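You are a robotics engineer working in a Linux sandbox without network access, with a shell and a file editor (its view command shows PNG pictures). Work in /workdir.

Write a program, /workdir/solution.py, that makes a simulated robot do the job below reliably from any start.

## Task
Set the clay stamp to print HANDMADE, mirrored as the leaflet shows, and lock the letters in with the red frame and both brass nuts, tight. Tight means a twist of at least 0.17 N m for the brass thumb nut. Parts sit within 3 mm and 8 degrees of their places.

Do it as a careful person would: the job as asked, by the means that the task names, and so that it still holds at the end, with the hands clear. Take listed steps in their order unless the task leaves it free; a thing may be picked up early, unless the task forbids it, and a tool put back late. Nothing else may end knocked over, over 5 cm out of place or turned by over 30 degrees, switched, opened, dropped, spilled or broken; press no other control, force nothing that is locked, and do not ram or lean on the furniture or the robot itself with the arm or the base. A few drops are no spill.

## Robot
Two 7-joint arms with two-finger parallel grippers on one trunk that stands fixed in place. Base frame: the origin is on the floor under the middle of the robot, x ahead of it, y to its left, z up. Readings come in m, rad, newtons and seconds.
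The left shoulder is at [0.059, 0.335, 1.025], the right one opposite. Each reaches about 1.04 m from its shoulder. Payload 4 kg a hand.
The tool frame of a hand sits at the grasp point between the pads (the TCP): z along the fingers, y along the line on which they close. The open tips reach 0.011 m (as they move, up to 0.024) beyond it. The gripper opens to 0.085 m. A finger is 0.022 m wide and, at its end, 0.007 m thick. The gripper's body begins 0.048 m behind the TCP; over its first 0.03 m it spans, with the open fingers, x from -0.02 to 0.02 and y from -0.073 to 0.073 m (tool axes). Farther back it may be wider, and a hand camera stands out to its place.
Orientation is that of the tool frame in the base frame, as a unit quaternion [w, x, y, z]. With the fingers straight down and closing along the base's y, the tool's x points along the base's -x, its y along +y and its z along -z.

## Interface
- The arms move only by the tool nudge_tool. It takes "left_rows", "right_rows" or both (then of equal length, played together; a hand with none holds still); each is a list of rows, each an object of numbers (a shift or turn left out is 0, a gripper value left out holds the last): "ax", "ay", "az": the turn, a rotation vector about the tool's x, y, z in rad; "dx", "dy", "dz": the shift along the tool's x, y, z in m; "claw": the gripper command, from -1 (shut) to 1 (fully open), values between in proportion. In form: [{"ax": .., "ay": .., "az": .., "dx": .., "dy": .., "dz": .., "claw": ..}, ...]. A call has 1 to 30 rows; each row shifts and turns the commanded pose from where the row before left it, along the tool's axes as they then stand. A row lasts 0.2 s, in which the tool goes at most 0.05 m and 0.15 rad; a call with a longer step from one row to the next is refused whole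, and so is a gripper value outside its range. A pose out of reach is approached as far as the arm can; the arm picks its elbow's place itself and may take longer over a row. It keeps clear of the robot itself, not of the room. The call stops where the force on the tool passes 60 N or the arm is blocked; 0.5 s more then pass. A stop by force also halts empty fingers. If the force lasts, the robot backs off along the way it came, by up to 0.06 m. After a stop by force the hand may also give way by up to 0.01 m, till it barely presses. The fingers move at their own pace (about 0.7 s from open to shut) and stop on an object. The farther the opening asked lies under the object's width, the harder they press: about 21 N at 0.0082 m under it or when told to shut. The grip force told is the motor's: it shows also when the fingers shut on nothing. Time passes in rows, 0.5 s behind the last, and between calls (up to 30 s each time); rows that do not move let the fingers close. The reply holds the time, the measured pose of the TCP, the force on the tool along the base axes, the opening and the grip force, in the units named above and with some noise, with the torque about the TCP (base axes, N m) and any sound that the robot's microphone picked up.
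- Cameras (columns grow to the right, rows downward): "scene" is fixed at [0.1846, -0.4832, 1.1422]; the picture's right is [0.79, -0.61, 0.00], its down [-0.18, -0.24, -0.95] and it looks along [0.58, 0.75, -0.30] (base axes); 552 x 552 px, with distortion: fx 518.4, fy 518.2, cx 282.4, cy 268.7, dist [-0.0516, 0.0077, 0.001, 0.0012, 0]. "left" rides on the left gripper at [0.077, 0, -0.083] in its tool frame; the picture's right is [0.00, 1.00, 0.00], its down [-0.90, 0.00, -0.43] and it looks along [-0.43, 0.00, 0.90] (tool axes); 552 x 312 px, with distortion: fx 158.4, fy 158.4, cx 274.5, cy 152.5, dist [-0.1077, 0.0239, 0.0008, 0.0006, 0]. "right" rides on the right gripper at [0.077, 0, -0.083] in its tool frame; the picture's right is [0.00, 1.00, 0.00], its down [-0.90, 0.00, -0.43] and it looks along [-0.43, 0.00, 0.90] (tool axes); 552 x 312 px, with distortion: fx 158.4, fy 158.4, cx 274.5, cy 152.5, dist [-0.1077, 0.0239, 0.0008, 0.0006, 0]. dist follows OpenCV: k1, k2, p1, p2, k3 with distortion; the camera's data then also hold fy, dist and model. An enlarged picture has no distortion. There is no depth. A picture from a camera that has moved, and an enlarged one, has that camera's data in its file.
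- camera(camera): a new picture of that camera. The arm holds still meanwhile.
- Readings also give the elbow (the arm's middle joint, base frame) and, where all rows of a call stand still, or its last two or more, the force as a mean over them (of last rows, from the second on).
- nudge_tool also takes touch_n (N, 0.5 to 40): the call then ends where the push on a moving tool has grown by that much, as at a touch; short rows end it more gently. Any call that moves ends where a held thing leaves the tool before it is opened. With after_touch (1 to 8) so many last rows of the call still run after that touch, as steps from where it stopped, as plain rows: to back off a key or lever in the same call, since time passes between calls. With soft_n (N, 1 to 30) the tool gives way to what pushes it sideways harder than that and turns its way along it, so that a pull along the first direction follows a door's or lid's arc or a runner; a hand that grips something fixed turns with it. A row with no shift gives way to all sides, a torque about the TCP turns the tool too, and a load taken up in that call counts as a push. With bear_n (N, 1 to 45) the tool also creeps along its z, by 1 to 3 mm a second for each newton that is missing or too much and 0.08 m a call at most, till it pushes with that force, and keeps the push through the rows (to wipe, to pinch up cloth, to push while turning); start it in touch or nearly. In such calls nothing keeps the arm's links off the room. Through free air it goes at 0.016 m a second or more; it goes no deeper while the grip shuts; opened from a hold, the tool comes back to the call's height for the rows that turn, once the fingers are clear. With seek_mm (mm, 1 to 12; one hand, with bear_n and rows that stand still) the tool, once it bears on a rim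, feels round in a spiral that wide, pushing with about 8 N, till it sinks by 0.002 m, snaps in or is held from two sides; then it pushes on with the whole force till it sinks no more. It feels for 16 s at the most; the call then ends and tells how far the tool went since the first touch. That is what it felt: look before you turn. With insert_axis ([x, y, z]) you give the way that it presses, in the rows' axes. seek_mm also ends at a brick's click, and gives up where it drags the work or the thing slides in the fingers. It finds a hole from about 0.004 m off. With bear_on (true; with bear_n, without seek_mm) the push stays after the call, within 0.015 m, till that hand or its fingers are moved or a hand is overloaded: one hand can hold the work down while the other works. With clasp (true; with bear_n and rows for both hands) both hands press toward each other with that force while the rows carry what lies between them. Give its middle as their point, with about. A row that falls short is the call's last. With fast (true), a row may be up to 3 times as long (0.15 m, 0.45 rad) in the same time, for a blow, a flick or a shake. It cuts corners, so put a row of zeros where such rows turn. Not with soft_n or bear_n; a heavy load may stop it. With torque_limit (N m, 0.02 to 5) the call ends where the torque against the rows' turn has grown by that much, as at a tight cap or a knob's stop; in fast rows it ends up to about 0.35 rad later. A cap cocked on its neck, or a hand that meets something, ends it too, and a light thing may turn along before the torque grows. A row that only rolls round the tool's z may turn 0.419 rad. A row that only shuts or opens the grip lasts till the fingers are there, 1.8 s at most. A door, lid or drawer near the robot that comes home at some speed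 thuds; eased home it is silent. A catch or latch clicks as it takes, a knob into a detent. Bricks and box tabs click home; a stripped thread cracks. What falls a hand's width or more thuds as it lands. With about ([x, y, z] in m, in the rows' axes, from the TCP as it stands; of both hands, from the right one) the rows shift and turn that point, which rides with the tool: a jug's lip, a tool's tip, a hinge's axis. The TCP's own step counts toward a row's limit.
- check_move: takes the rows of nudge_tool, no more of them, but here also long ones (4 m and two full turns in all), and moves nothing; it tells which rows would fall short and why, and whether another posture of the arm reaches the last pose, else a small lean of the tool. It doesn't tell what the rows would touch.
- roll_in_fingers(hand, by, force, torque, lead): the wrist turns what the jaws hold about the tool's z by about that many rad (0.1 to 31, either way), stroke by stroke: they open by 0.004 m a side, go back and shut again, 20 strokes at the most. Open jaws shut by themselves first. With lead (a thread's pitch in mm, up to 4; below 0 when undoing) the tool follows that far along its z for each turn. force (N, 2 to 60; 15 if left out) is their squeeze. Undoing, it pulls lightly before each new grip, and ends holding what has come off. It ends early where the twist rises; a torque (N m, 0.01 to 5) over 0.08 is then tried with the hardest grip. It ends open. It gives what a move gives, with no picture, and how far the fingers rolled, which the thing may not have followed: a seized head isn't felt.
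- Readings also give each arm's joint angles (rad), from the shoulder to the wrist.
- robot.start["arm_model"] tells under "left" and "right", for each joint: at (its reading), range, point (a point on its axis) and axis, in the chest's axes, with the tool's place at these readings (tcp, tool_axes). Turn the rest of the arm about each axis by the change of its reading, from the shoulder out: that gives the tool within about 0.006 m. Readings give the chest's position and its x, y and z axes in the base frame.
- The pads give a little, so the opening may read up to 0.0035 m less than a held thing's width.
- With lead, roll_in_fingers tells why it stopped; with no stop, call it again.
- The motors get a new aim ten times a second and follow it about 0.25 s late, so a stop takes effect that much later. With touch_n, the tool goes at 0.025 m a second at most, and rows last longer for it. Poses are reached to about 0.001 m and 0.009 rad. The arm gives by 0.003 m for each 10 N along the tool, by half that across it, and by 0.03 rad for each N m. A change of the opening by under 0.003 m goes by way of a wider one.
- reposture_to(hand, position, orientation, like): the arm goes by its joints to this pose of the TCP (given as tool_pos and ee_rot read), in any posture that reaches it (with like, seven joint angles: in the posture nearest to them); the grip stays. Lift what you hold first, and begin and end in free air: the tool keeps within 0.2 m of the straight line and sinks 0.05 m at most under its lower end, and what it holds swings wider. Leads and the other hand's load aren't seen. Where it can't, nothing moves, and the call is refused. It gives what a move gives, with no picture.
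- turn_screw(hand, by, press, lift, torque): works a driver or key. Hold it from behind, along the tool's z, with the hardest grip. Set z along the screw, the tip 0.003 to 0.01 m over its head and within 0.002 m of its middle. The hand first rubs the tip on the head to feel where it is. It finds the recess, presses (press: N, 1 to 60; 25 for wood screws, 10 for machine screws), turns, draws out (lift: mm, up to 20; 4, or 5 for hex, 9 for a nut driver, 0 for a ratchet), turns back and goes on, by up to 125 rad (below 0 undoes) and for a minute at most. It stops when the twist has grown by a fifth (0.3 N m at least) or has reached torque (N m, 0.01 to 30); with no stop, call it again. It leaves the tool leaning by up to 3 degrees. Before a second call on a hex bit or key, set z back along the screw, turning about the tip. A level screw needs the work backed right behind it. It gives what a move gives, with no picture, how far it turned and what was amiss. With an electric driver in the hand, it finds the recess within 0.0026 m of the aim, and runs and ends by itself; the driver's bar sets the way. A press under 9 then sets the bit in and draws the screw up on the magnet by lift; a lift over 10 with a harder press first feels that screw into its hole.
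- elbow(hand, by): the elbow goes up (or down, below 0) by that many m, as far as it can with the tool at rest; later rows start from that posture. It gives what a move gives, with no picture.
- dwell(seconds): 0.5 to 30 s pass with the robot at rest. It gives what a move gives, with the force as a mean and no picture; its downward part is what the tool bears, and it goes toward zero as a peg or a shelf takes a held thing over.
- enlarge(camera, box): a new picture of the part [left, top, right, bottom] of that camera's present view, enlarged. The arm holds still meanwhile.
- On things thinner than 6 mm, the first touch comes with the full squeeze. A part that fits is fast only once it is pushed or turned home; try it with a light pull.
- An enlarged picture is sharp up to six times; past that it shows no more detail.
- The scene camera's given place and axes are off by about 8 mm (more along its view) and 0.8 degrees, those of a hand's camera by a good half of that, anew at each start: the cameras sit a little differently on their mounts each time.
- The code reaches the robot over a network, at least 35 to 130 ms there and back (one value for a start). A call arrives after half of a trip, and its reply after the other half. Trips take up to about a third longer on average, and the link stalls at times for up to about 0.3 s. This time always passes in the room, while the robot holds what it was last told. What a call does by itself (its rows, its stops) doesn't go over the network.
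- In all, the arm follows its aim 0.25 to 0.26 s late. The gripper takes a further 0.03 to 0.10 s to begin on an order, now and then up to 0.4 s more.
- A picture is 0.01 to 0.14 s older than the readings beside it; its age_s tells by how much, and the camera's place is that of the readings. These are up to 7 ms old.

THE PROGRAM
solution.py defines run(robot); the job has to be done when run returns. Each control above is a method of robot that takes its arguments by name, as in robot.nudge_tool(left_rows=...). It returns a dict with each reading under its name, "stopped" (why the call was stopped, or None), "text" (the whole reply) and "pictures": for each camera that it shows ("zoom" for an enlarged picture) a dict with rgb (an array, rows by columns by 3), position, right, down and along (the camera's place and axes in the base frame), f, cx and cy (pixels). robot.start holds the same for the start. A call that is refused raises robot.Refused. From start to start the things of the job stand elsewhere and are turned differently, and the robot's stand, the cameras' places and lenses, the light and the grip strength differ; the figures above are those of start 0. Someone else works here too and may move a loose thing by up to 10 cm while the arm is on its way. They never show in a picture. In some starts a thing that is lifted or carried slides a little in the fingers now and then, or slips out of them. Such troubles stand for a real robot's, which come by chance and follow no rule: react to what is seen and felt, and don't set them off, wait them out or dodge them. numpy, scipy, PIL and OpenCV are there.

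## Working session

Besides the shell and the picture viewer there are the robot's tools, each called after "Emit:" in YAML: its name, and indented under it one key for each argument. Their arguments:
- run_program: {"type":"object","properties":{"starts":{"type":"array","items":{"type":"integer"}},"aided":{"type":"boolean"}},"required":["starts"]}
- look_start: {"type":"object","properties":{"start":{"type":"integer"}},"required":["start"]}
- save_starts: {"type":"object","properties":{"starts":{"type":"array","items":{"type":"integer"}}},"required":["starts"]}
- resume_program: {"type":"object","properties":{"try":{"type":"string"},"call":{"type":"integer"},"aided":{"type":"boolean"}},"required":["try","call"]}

Start 0 reads:
time_s: 0.0
left_tool_pos: [0.4793, 0.256, 1.0718]
left_ee_rot: [0.0, 0.0, 1.0, 0.0]
left_ft_force: [-0.9, 0.1, -0.2]
left_wrist_torque: [0.01, 0.01, -0.01]
left_gripper_width: 0.0849
left_grip_force: 0.1
left_joint angles: [-0.133, 0.309, -0.426, 1.436, 0.127, 1.424, 2.847]
left_elbow: [0.182, 0.3525, 1.4259]
right_tool_pos: [0.4462, -0.1107, 1.0348]
right_ee_rot: [0.0, 0.0, 1.0, 0.0]
right_ft_force: [0.7, -0.3, 0.4]
right_wrist_torque: [-0.01, 0.0, 0.0]
right_gripper_width: 0.0853
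right_grip_force: 0.0
right_joint angles: [0.117, 0.4, -0.588, 1.466, 0.223, 1.342, 2.423]
right_elbow: [0.2206, -0.3156, 1.4138]
chest position: [-0.0001, -0.0, 1.0248]
chest axes: [[1.0, 0.0004, 0.0], [-0.0004, 1.0, 0.0], [0.0, 0.0, 1.0]]
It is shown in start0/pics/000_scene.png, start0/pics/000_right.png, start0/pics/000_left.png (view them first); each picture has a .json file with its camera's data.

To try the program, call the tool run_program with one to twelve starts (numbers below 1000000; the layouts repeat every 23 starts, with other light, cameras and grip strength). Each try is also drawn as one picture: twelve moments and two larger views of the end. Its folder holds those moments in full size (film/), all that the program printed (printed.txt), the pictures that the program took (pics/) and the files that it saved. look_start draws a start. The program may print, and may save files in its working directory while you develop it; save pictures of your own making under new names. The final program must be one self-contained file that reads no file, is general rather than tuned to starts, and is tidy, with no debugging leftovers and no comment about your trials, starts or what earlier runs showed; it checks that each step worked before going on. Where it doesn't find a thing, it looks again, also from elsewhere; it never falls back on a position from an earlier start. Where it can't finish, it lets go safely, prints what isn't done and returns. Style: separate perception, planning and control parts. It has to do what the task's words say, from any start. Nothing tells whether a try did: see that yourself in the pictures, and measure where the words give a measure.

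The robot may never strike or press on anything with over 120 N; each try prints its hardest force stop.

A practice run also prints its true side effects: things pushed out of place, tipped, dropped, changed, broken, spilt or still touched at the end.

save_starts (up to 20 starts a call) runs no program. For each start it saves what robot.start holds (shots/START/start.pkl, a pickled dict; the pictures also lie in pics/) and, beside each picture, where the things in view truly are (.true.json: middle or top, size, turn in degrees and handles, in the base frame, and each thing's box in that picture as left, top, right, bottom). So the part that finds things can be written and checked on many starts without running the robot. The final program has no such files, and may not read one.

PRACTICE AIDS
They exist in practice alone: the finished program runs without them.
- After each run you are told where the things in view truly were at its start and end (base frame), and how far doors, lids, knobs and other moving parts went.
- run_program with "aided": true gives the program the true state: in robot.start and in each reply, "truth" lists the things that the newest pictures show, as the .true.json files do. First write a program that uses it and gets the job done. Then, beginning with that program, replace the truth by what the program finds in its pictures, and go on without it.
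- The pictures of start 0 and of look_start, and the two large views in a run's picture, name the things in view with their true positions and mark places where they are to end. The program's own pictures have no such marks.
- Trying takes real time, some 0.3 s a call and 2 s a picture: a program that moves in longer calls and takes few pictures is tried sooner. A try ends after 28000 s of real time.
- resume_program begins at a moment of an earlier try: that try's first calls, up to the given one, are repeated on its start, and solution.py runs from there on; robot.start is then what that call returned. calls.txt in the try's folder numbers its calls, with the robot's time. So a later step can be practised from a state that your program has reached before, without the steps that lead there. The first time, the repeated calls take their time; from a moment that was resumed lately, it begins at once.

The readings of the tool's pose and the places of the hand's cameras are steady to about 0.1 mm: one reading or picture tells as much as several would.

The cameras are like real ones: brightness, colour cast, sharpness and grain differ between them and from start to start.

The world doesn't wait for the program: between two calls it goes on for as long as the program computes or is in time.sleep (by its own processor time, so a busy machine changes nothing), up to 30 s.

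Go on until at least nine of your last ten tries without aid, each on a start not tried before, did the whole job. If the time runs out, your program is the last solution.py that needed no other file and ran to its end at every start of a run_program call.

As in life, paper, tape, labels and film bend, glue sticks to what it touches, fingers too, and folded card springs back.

```bash
cd /workdir; ls -laR . | head -50; cat start0/pics/*.json; nproc; free -g; python3 -V
```

```text
.:
total 16
drwxr-xr-x  4 agent agent 4096 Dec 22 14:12 .
drwxr-xr-x 22 root  root  4096 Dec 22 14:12 ..
drwxr-xr-x  2 agent agent 4096 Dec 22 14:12 pics
drwxr-xr-x  3 agent agent 4096 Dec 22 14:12 start0

./pics:
total 8
drwxr-xr-x 2 agent agent 4096 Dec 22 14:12 .
drwxr-xr-x 4 agent agent 4096 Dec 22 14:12 ..

./start0:
total 12
drwxr-xr-x 3 agent agent 4096 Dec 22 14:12 .
drwxr-xr-x 4 agent agent 4096 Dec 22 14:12 ..
drwxr-xr-x 2 agent agent 4096 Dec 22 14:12 pics

./start0/pics:
total 904
drwxr-xr-x 2 agent agent   4096 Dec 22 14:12 .
drwxr-xr-x 3 agent agent   4096 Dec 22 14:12 ..
-rw-r--r-- 1 agent agent    273 Jan  1  1970 000_left.json
-rw-r--r-- 1 agent agent 233260 Jan  1  1970 000_left.png
-rw-r--r-- 1 agent agent    270 Jan  1  1970 000_right.json
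-rw-r--r-- 1 agent agent 242322 Jan  1  1970 000_right.png
-rw-r--r-- 1 agent agent    273 Jan  1  1970 000_scene.json
-rw-r--r-- 1 agent agent 422043 Jan  1  1970 000_scene.png
{"position": [0.4024, 0.2559, 1.1545], "right": [-0.0012, 1.0, 0.0003], "down": [0.9029, 0.0009, 0.4298], "along": [0.4298, 0.0008, -0.9029], "f": 158.4, "cx": 274.5, "cy": 152.5, "fy": 158.4, "dist": [-0.1077, 0.0239, 0.0008, 0.0006, 0], "model": "radial", "age_s": 0.078}{"position": [0.3692, -0.1107, 1.1176], "right": [-0.0018, 1.0, 0.0004], "down": [0.9028, 0.0015, 0.43], "along": [0.43, 0.0011, -0.9028], "f": 158.4, "cx": 274.5, "cy": 152.5, "fy": 158.4, "dist": [-0.1077, 0.0239, 0.0008, 0.0006, 0], "model": "radial", "age_s": 0.079}{"position": [0.1846, -0.4832, 1.1422], "right": [0.7912, -0.6115, 0.0], "down": [-0.1847, -0.239, -0.9533], "along": [0.583, 0.7543, -0.302], "f": 518.4, "cx": 282.4, "cy": 268.7, "fy": 518.2, "dist": [-0.0516, 0.0077, 0.001, 0.0012, 0], "model": "radial", "age_s": 0.094}2
               total        used        free      shared  buff/cache   available
Mem:               3           0           3           0           0           3
Swap:              0           0           0
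Python 3.13.15
```

View /workdir/start0/pics/000_scene.png

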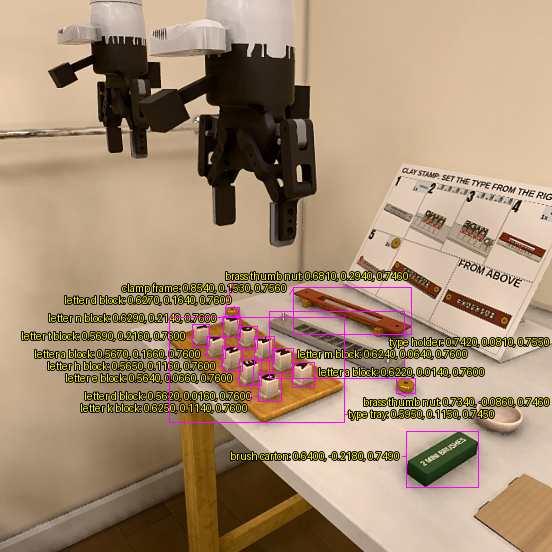

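View /workdir/start0/pics/000_right.png

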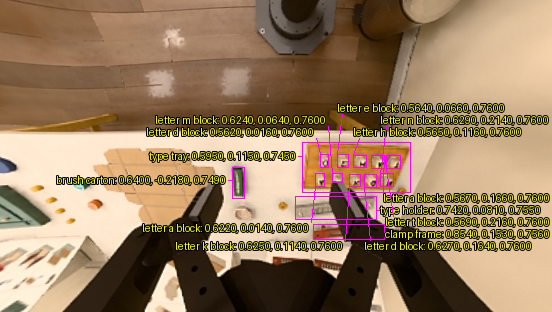

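View /workdir/start0/pics/000_left.png

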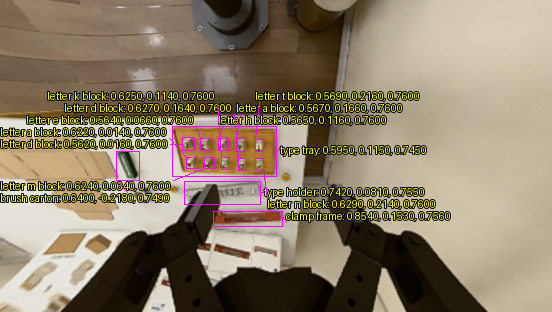

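Emit:
save_starts:
  starts: [0,1,2,3,4,5,6,7,8,9,10,11]

```text
shots/0: start.pkl, pics/000_scene.true.json, pics/000_right.true.json, pics/000_left.true.json
shots/1: start.pkl, pics/000_scene.true.json, pics/000_right.true.json, pics/000_left.true.json
shots/2: start.pkl, pics/000_scene.true.json, pics/000_right.true.json, pics/000_left.true.json
shots/3: start.pkl, pics/000_scene.true.json, pics/000_right.true.json, pics/000_left.true.json
shots/4: start.pkl, pics/000_scene.true.json, pics/000_right.true.json, pics/000_left.true.json
shots/5: start.pkl, pics/000_scene.true.json, pics/000_right.true.json, pics/000_left.true.json
shots/6: start.pkl, pics/000_scene.true.json, pics/000_right.true.json, pics/000_left.true.json
shots/7: start.pkl, pics/000_scene.true.json, pics/000_right.true.json, pics/000_left.true.json
shots/8: start.pkl, pics/000_scene.true.json, pics/000_right.true.json, pics/000_left.true.json
shots/9: start.pkl, pics/000_scene.true.json, pics/000_right.true.json, pics/000_left.true.json
shots/10: start.pkl, pics/000_scene.true.json, pics/000_right.true.json, pics/000_left.true.json
shots/11: start.pkl, pics/000_scene.true.json, pics/000_right.true.json, pics/000_left.true.json
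```

Emit:
look_start:
  start: 1

```text
time_s: 0.0
left_tool_pos: [0.5516, 0.2982, 0.9865]
left_ee_rot: [0.0, 0.0, 1.0, 0.0]
left_ft_force: [-0.4, 0.4, 0.4]
left_wrist_torque: [0.01, 0.02, 0.01]
left_gripper_width: 0.0853
left_grip_force: 0.1
left_joint angles: [-0.407, 0.616, -0.82, 1.398, 0.452, 1.321, 2.71]
left_elbow: [0.2804, 0.4307, 1.3727]
right_tool_pos: [0.5283, -0.1273, 1.0161]
right_ee_rot: [0.0, 0.0, 1.0, 0.0]
right_ft_force: [0.5, 0.1, 1.0]
right_wrist_torque: [0.0, -0.04, 0.0]
right_gripper_width: 0.0855
right_grip_force: 0.1
right_joint angles: [0.072, 0.576, -0.6, 1.267, 0.318, 1.391, 2.491]
right_elbow: [0.2846, -0.3197, 1.3803]
chest position: [-0.0001, 0.0001, 1.0247]
chest axes: [[1.0, 0.0, 0.0], [0.0, 1.0, 0.0], [0.0, 0.0, 1.0]]
pictures: runs/002_start1/pics/000_scene.png, runs/002_start1/pics/000_right.png, runs/002_start1/pics/000_left.png
```

```bash
cd /workdir; ls -R shots/0; cat shots/0/pics/000_scene.true.json; echo; python3 -c "
import pickle
d=pickle.load(open('shots/0/start.pkl','rb'))
for k,v in d.items():
    if k=='pictures':
        for c,p in v.items(): print(c,{a:(b.shape if a=='rgb' else b) for a,b in p.items()})
    else: print(k,v)
"; pip list 2>/dev/null
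```

```text
shots/0:
pics
start.pkl

shots/0/pics:
000_left.json
000_left.png
000_left.true.json
000_right.json
000_right.png
000_right.true.json
000_scene.json
000_scene.png
000_scene.true.json
{"time_s": 0.0, "things": [{"name": "type holder", "centre": [0.742, 0.081, 0.755], "size": [0.256, 0.046, 0.03], "yaw": -82.0, "tilt": 0, "foot_top_z": [0.74, 0.769], "box": [269, 311, 404, 378]}, {"name": "letter h block", "centre": [0.565, 0.116, 0.76], "size": [0.016, 0.028, 0.031], "yaw": -89.0, "tilt": 0, "foot_top_z": [0.745, 0.776], "box": [222, 346, 242, 371]}, {"name": "letter a block", "centre": [0.567, 0.166, 0.76], "size": [0.016, 0.028, 0.031], "yaw": -96.0, "tilt": 0, "foot_top_z": [0.745, 0.776], "box": [207, 336, 225, 358]}, {"name": "letter n block", "centre": [0.629, 0.214, 0.76], "size": [0.016, 0.028, 0.031], "yaw": -90.0, "tilt": 0, "foot_top_z": [0.745, 0.776], "box": [223, 316, 240, 337]}, {"name": "letter d block", "centre": [0.562, 0.016, 0.76], "size": [0.016, 0.028, 0.031], "yaw": 92.0, "tilt": 0, "foot_top_z": [0.745, 0.776], "box": [258, 373, 281, 401]}, {"name": "letter m block", "centre": [0.624, 0.064, 0.76], "size": [0.016, 0.028, 0.031], "yaw": -94.0, "tilt": 0, "foot_top_z": [0.745, 0.776], "box": [272, 348, 293, 373]}, {"name": "letter a block", "centre": [0.622, 0.014, 0.76], "size": [0.016, 0.028, 0.031], "yaw": -87.0, "tilt": 0, "foot_top_z": [0.745, 0.776], "box": [292, 362, 314, 387]}, {"name": "letter d block", "centre": [0.627, 0.164, 0.76], "size": [0.016, 0.028, 0.031], "yaw": 85.0, "tilt": 0, "foot_top_z": [0.745, 0.776], "box": [238, 326, 257, 348]}, {"name": "letter e block", "centre": [0.564, 0.066, 0.76], "size": [0.016, 0.028, 0.031], "yaw": -95.0, "tilt": 0, "foot_top_z": [0.745, 0.776], "box": [239, 359, 261, 385]}, {"name":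 "clamp frame", "centre": [0.854, 0.153, 0.756], "size": [0.256, 0.042, 0.005], "yaw": -85.0, "tilt": 0, "foot_top_z": [0.754, 0.759], "box": [293, 287, 411, 334]}, {"name": "brass thumb nut", "centre": [0.681, 0.294, 0.746], "size": [0.025, 0.025, 0.012], "yaw": -80.0, "tilt": 0, "foot_top_z": [0.74, 0.752], "box": [225, 307, 239, 316]}, {"name": "brass thumb nut", "centre": [0.734, -0.086, 0.746], "size": [0.025, 0.025, 0.012], "yaw": -65.0, "tilt": 0, "foot_top_z": [0.74, 0.752], "box": [396, 378, 415, 393]}, {"name": "letter t block", "centre": [0.569, 0.216, 0.76], "size": [0.016, 0.028, 0.031], "yaw": -97.0, "tilt": 0, "foot_top_z": [0.745, 0.776], "box": [192, 324, 209, 346]}, {"name": "brush carton", "centre": [0.64, -0.218, 0.749], "size": [0.095, 0.028, 0.018], "yaw": -2.0, "tilt": 0, "foot_top_z": [0.74, 0.758], "box": [406, 431, 478, 487]}, {"name": "letter k block", "centre": [0.625, 0.114, 0.76], "size": [0.016, 0.028, 0.031], "yaw": -88.0, "tilt": 0, "foot_top_z": [0.745, 0.776], "box": [254, 336, 274, 360]}, {"name": "type tray", "centre": [0.595, 0.115, 0.745], "size": [0.29, 0.145, 0.011], "yaw": -92.0, "tilt": 0, "foot_top_z": [0.74, 0.751], "box": [169, 317, 344, 422]}]}
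stopped None
text time_s: 0.0
left_tool_pos: [0.4793, 0.256, 1.0718]
left_ee_rot: [0.0, 0.0, 1.0, 0.0]
left_ft_force: [-0.9, 0.1, -0.2]
left_wrist_torque: [0.01, 0.01, -0.01]
left_gripper_width: 0.0849
left_grip_force: 0.1
left_joint angles: [-0.133, 0.309, -0.426, 1.436, 0.127, 1.424, 2.847]
left_elbow: [0.182, 0.3525, 1.4259]
right_tool_pos: [0.4462, -0.1107, 1.0348]
right_ee_rot: [0.0, 0.0, 1.0, 0.0]
right_ft_force: [0.7, -0.3, 0.4]
right_wrist_torque: [-0.01, 0.0, 0.0]
right_gripper_width: 0.0853
right_grip_force: 0.0
right_joint angles: [0.117, 0.4, -0.588, 1.466, 0.223, 1.342, 2.423]
right_elbow: [0.2206, -0.3156, 1.4138]
chest position: [-0.0001, -0.0, 1.0248]
chest axes: [[1.0, 0.0004, 0.0], [-0.0004, 1.0, 0.0], [0.0, 0.0, 1.0]]
time_s 0.0
left_tool_pos [0.4793, 0.256, 1.0718]
left_ee_rot [0.0, 0.0, 1.0, 0.0]
left_ft_force [-0.9, 0.1, -0.2]
left_wrist_torque [0.01, 0.01, -0.01]
left_gripper_width 0.0849
left_grip_force 0.1
left_joint angles [-0.133, 0.309, -0.426, 1.436, 0.127, 1.424, 2.847]
left_elbow [0.182, 0.3525, 1.4259]
right_tool_pos [0.4462, -0.1107, 1.0348]
right_ee_rot [0.0, 0.0, 1.0, 0.0]
right_ft_force [0.7, -0.3, 0.4]
right_wrist_torque [-0.01, 0.0, 0.0]
right_gripper_width 0.0853
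right_grip_force 0.0
right_joint angles [0.117, 0.4, -0.588, 1.466, 0.223, 1.342, 2.423]
right_elbow [0.2206, -0.3156, 1.4138]
chest position [-0.0001, -0.0, 1.0248]
chest axes [[1.0, 0.0004, 0.0], [-0.0004, 1.0, 0.0], [0.0, 0.0, 1.0]]
scene {'position': array([ 0.1846, -0.4832,  1.1422]), 'right': array([ 0.7912, -0.6115,  0.    ]), 'down': array([-0.1847, -0.239 , -0.9533]), 'along': array([ 0.583 ,  0.7543, -0.302 ]), 'f': 518.4, 'cx': 282.4, 'cy': 268.7, 'fy': 518.2, 'dist': array([-0.0516,  0.0077,  0.001 ,  0.0012,  0.    ]), 'model': 'radial', 'age_s': 0.094, 'rgb': (552, 552, 3)}
right {'position': array([ 0.3692, -0.1107,  1.1176]), 'right': array([-1.8e-03,  1.0e+00,  4.0e-04]), 'down': array([0.9028, 0.0015, 0.43  ]), 'along': array([ 0.43  ,  0.0011, -0.9028]), 'f': 158.4, 'cx': 274.5, 'cy': 152.5, 'fy': 158.4, 'dist': array([-0.1077,  0.0239,  0.0008,  0.0006,  0.    ]), 'model': 'radial', 'age_s': 0.079, 'rgb': (312, 552, 3)}
left {'position': array([0.4024, 0.2559, 1.1545]), 'right': array([-1.2e-03,  1.0e+00,  3.0e-04]), 'down': array([9.029e-01, 9.000e-04, 4.298e-01]), 'along': array([ 4.298e-01,  8.000e-04, -9.029e-01]), 'f': 158.4, 'cx': 274.5, 'cy': 152.5, 'fy': 158.4, 'dist': array([-0.1077,  0.0239,  0.0008,  0.0006,  0.    ]), 'model': 'radial', 'age_s': 0.078, 'rgb': (312, 552, 3)}
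arm_model {'left': {'at': [-0.1323, 0.3091, -0.42569, 1.43588, 0.12706, 1.42384, 2.84716], 'range': [[-3.05433, 3.05433], [-2.19911, 2.19911], [-3.05433, 3.05433], [0.03491, 2.53073], [-3.05433, 3.05433], [-2.04204, 2.04204], [-3.05433, 3.05433]], 'point': [[0.06, 0.33, -0.1284], [0.0593, 0.3353, 0.0], [0.1219, 0.3501, 0.2004], [0.1836, 0.3524, 0.4016], [0.3792, 0.2866, 0.3719], [0.4794, 0.256, 0.3564], [0.4794, 0.2558, 0.189]], 'axis': [[0.0, 0.0, -1.0], [-0.1319, 0.9913, 0.0], [0.3015, 0.0401, 0.9526], [0.2698, 0.9547, -0.1256], [0.9468, -0.2868, -0.1464], [0.2899, 0.9571, -0.0002], [0.0, -0.0003, -1.0]], 'slides': [False, False, False, False, False, False, False], 'tcp': [0.4794, 0.2558, 0.0469], 'tool_axes': [[-1.0, -0.0004, 0.0], [-0.0004, 1.0, -0.0003], [0.0, -0.0003, -1.0]]}, 'right': {'at': [0.11694, 0.39898, -0.588, 1.46677, 0.22305, 1.34286, 2.42304], 'range': [[-3.05433, 3.05433], [-2.19911, 2.19911], [-3.05433, 3.05433], [0.03491, 2.53073], [-3.05433, 3.05433], [-2.04204, 2.04204], [-3.05433, 3.05433]], 'point': [[0.06, -0.33, -0.1284], [0.0606, -0.3353, 0.0], [0.1426, -0.3321, 0.1939], [0.2199, -0.3177, 0.3891], [0.3688, -0.1791, 0.3434], [0.4463, -0.111, 0.3195], [0.4462, -0.1108, 0.152]], 'axis': [[0.0, 0.0, 1.0], [-0.1167, 0.9932, 0.0], [-0.3859, -0.0454, -0.9214], [-0.6047, 0.7667, 0.2155], [-0.733, -0.6416, 0.2258], [-0.6586, 0.7525, 0.0001], [0.0, -0.0001, 1.0]], 'slides': [False, False, False, False, False, False, False], 'tcp': [0.4462, -0.1108, 0.01], 'tool_axes': [[-1.0, -0.0004, 0.0], [-0.0004, 1.0, 0.0001], [0.0, 0.0001, -1.0]]}}
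```

View /workdir/runs/002_start1/pics/000_scene.png

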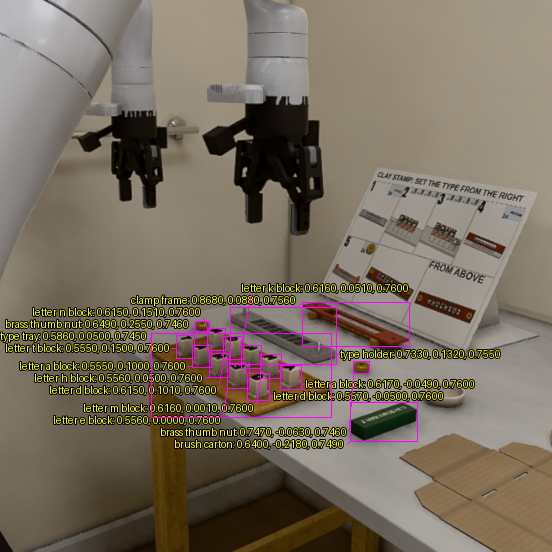

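Emit:
save_starts:
  starts: [12,13,14,15,16,17,18,19,20,21,22,23,24,25,26,27,28,29,30,31]

```text
shots/12: start.pkl, pics/000_scene.true.json, pics/000_right.true.json, pics/000_left.true.json
shots/13: start.pkl, pics/000_scene.true.json, pics/000_right.true.json, pics/000_left.true.json
shots/14: start.pkl, pics/000_scene.true.json, pics/000_right.true.json, pics/000_left.true.json
shots/15: start.pkl, pics/000_scene.true.json, pics/000_right.true.json, pics/000_left.true.json
shots/16: start.pkl, pics/000_scene.true.json, pics/000_right.true.json, pics/000_left.true.json
shots/17: start.pkl, pics/000_scene.true.json, pics/000_right.true.json, pics/000_left.true.json
shots/18: start.pkl, pics/000_scene.true.json, pics/000_right.true.json, pics/000_left.true.json
shots/19: start.pkl, pics/000_scene.true.json, pics/000_right.true.json, pics/000_left.true.json
shots/20: start.pkl, pics/000_scene.true.json, pics/000_right.true.json, pics/000_left.true.json
shots/21: start.pkl, pics/000_scene.true.json, pics/000_right.true.json, pics/000_left.true.json
shots/22: start.pkl, pics/000_scene.true.json, pics/000_right.true.json, pics/000_left.true.json
shots/23: start.pkl, pics/000_scene.true.json, pics/000_right.true.json, pics/000_left.true.json
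shots/24: start.pkl, pics/000_scene.true.json, pics/000_right.true.json, pics/000_left.true.json
shots/25: start.pkl, pics/000_scene.true.json, pics/000_right.true.json, pics/000_left.true.json
shots/26: start.pkl, pics/000_scene.true.json, pics/000_right.true.json, pics/000_left.true.json
shots/27: start.pkl, pics/000_scene.true.json, pics/000_right.true.json, pics/000_left.true.json
shots/28: start.pkl, pics/000_scene.true.json, pics/000_right.true.json, pics/000_left.true.json
shots/29: start.pkl, pics/000_scene.true.json, pics/000_right.true.json, pics/000_left.true.json
shots/30: start.pkl, pics/000_scene.true.json, pics/000_right.true.json, pics/000_left.true.json
shots/31: start.pkl, pics/000_scene.true.json, pics/000_right.true.json, pics/000_left.true.json
```

```bash
cd /workdir; python3 -c "
import json,pickle,numpy as np
for s in range(32):
    th={}
    L=[]
    for c in ['scene','left','right']:
        t=json.load(open(f'shots/{s}/pics/000_{c}.true.json'))['things']
        for x in t:
            k=(x['name'],tuple(x['centre']))
            th[k]=x
    d=pickle.load(open(f'shots/{s}/start.pkl','rb'))
    print('---',s,d['left_tool_pos'],d['right_tool_pos'],d['pictures']['scene']['position'],d['chest position'], d['pictures']['left']['f'])
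    for k,x in sorted(th.items()):
        if 'letter' not in k[0]: print('   ',x['name'],x['centre'],x['size'],x['yaw'],x['foot_top_z'])
    print('    ',' '.join(f\"{x['name'][7]}({x['centre'][0]:.3f},{x['centre'][1]:.3f},{x['yaw']:.0f})\" for k,x in sorted(th.items(),key=lambda kv:(round(kv[0][1][0]/0.06),kv[0][1][1])) if 'letter' in k[0]))
"
```

```text
--- 0 [0.4793, 0.256, 1.0718] [0.4462, -0.1107, 1.0348] [ 0.1846 -0.4832  1.1422] [-0.0001, -0.0, 1.0248] 158.4
    brass thumb nut [0.681, 0.294, 0.746] [0.025, 0.025, 0.012] -80.0 [0.74, 0.752]
    brass thumb nut [0.734, -0.086, 0.746] [0.025, 0.025, 0.012] -65.0 [0.74, 0.752]
    brush carton [0.64, -0.218, 0.749] [0.095, 0.028, 0.018] -2.0 [0.74, 0.758]
    clamp frame [0.854, 0.153, 0.756] [0.256, 0.042, 0.005] -85.0 [0.754, 0.759]
    type holder [0.742, 0.081, 0.755] [0.256, 0.046, 0.03] -82.0 [0.74, 0.769]
    type tray [0.595, 0.115, 0.745] [0.29, 0.145, 0.011] -92.0 [0.74, 0.751]
     d(0.562,0.016,92) e(0.564,0.066,-95) h(0.565,0.116,-89) a(0.567,0.166,-96) t(0.569,0.216,-97) a(0.622,0.014,-87) m(0.624,0.064,-94) k(0.625,0.114,-88) d(0.627,0.164,85) n(0.629,0.214,-90)
--- 1 [0.5516, 0.2982, 0.9865] [0.5283, -0.1273, 1.0161] [ 0.0057 -0.8211  1.1817] [-0.0001, 0.0001, 1.0247] 158.4
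    brass thumb nut [0.649, 0.255, 0.746] [0.025, 0.025, 0.012] -114.0 [0.74, 0.752]
    brass thumb nut [0.747, -0.063, 0.746] [0.025, 0.025, 0.012] -74.0 [0.74, 0.752]
    brush carton [0.64, -0.218, 0.749] [0.095, 0.028, 0.018] -2.0 [0.74, 0.758]
    clamp frame [0.868, 0.088, 0.756] [0.256, 0.042, 0.005] -94.0 [0.754, 0.759]
    type holder [0.733, 0.132, 0.755] [0.256, 0.046, 0.03] -92.0 [0.74, 0.769]
    type tray [0.586, 0.05, 0.745] [0.29, 0.145, 0.011] -89.0 [0.74, 0.751]
     d(0.557,-0.050,95) e(0.556,0.000,-92) h(0.556,0.050,-86) a(0.555,0.100,-93) t(0.555,0.150,-94) a(0.617,-0.049,-84) m(0.616,0.001,-91) k(0.616,0.051,-85) d(0.615,0.101,88) n(0.615,0.151,-87)
--- 2 [0.5456, 0.3095, 0.9881] [0.513, -0.179, 1.0341] [ 0.3068 -0.6194  1.1591] [-0.0002, 0.0001, 1.0247] 158.4
    brass thumb nut [0.742, -0.114, 0.746] [0.025, 0.025, 0.012] -90.0 [0.74, 0.752]
    brass thumb nut [0.813, 0.222, 0.746] [0.025, 0.025, 0.012] -94.0 [0.74, 0.752]
    brush carton [0.64, -0.218, 0.749] [0.095, 0.028, 0.018] -2.0 [0.74, 0.758]
    clamp frame [0.819, 0.046, 0.756] [0.256, 0.042, 0.005] -84.0 [0.754, 0.759]
    type holder [0.724, 0.092, 0.755] [0.256, 0.046, 0.03] -89.0 [0.74, 0.769]
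    type tray [0.606, 0.132, 0.745] [0.29, 0.145, 0.011] -90.0 [0.74, 0.751]
     d(0.576,0.032,94) e(0.576,0.082,-93) h(0.576,0.132,-87) a(0.576,0.182,-94) t(0.577,0.232,-95) a(0.636,0.032,-85) m(0.636,0.082,-92) k(0.636,0.132,-86) d(0.636,0.182,87) n(0.637,0.232,-88)
--- 3 [0.547, 0.3348, 0.9959] [0.4408, -0.1309, 1.0796] [ 0.3699 -0.5782  1.2174] [0.0, 0.0, 1.0249] 158.4
    brass thumb nut [0.637, -0.077, 0.746] [0.025, 0.025, 0.012] -100.0 [0.74, 0.752]
    brass thumb nut [0.791, 0.315, 0.746] [0.025, 0.025, 0.012] -107.0 [0.74, 0.752]
    brush carton [0.64, -0.218, 0.749] [0.095, 0.028, 0.018] -2.0 [0.74, 0.758]
    clamp frame [0.844, 0.104, 0.756] [0.256, 0.042, 0.005] -82.0 [0.754, 0.759]
    type holder [0.741, 0.092, 0.755] [0.256, 0.046, 0.03] -82.0 [0.74, 0.769]
    type tray [0.594, 0.11, 0.745] [0.29, 0.145, 0.011] -93.0 [0.74, 0.751]
     d(0.559,0.012,91) e(0.562,0.062,-96) h(0.564,0.112,-90) a(0.567,0.162,-97) t(0.569,0.212,-98) a(0.619,0.009,-88) m(0.622,0.059,-95) k(0.624,0.109,-89) d(0.627,0.159,84) n(0.629,0.209,-91)
--- 4 [0.4896, 0.3064, 1.0028] [0.4514, -0.089, 1.0522] [ 0.3564 -0.5888  1.218 ] [0.0001, -0.0, 1.0247] 158.4
    brass thumb nut [0.721, -0.109, 0.746] [0.025, 0.025, 0.012] -64.0 [0.74, 0.752]
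    brass thumb nut [0.733, 0.299, 0.746] [0.025, 0.025, 0.012] -95.0 [0.74, 0.752]
    brush carton [0.64, -0.218, 0.749] [0.095, 0.028, 0.018] -2.0 [0.74, 0.758]
    clamp frame [0.848, 0.042, 0.756] [0.256, 0.042, 0.005] -106.0 [0.754, 0.759]
    type holder [0.738, 0.079, 0.755] [0.256, 0.046, 0.03] -86.0 [0.74, 0.769]
    type tray [0.602, 0.152, 0.745] [0.29, 0.145, 0.011] -89.0 [0.74, 0.751]
     d(0.573,0.051,95) e(0.573,0.101,-92) h(0.572,0.151,-86) a(0.572,0.201,-93) t(0.571,0.251,-94) a(0.633,0.052,-84) m(0.633,0.102,-91) k(0.632,0.152,-85) d(0.632,0.202,88) n(0.631,0.252,-87)
--- 5 [0.5361, 0.3767, 1.005] [0.5202, -0.1578, 0.986] [ 0.4697 -0.6206  1.2069] [-0.0, -0.0001, 1.0248] 158.4
    brass thumb nut [0.636, 0.288, 0.746] [0.025, 0.025, 0.012] -82.0 [0.74, 0.752]
    brass thumb nut [0.736, -0.078, 0.746] [0.025, 0.025, 0.012] -109.0 [0.74, 0.752]Traceback (most recent call last):
  File "<string>", line 14, in <module>
    if 'letter' not in k[0]: print('   ',x['name'],x['centre'],x['size'],x['yaw'],x['foot_top_z'])
                                                               ~^^^^^^^^
KeyError: 'size'
```

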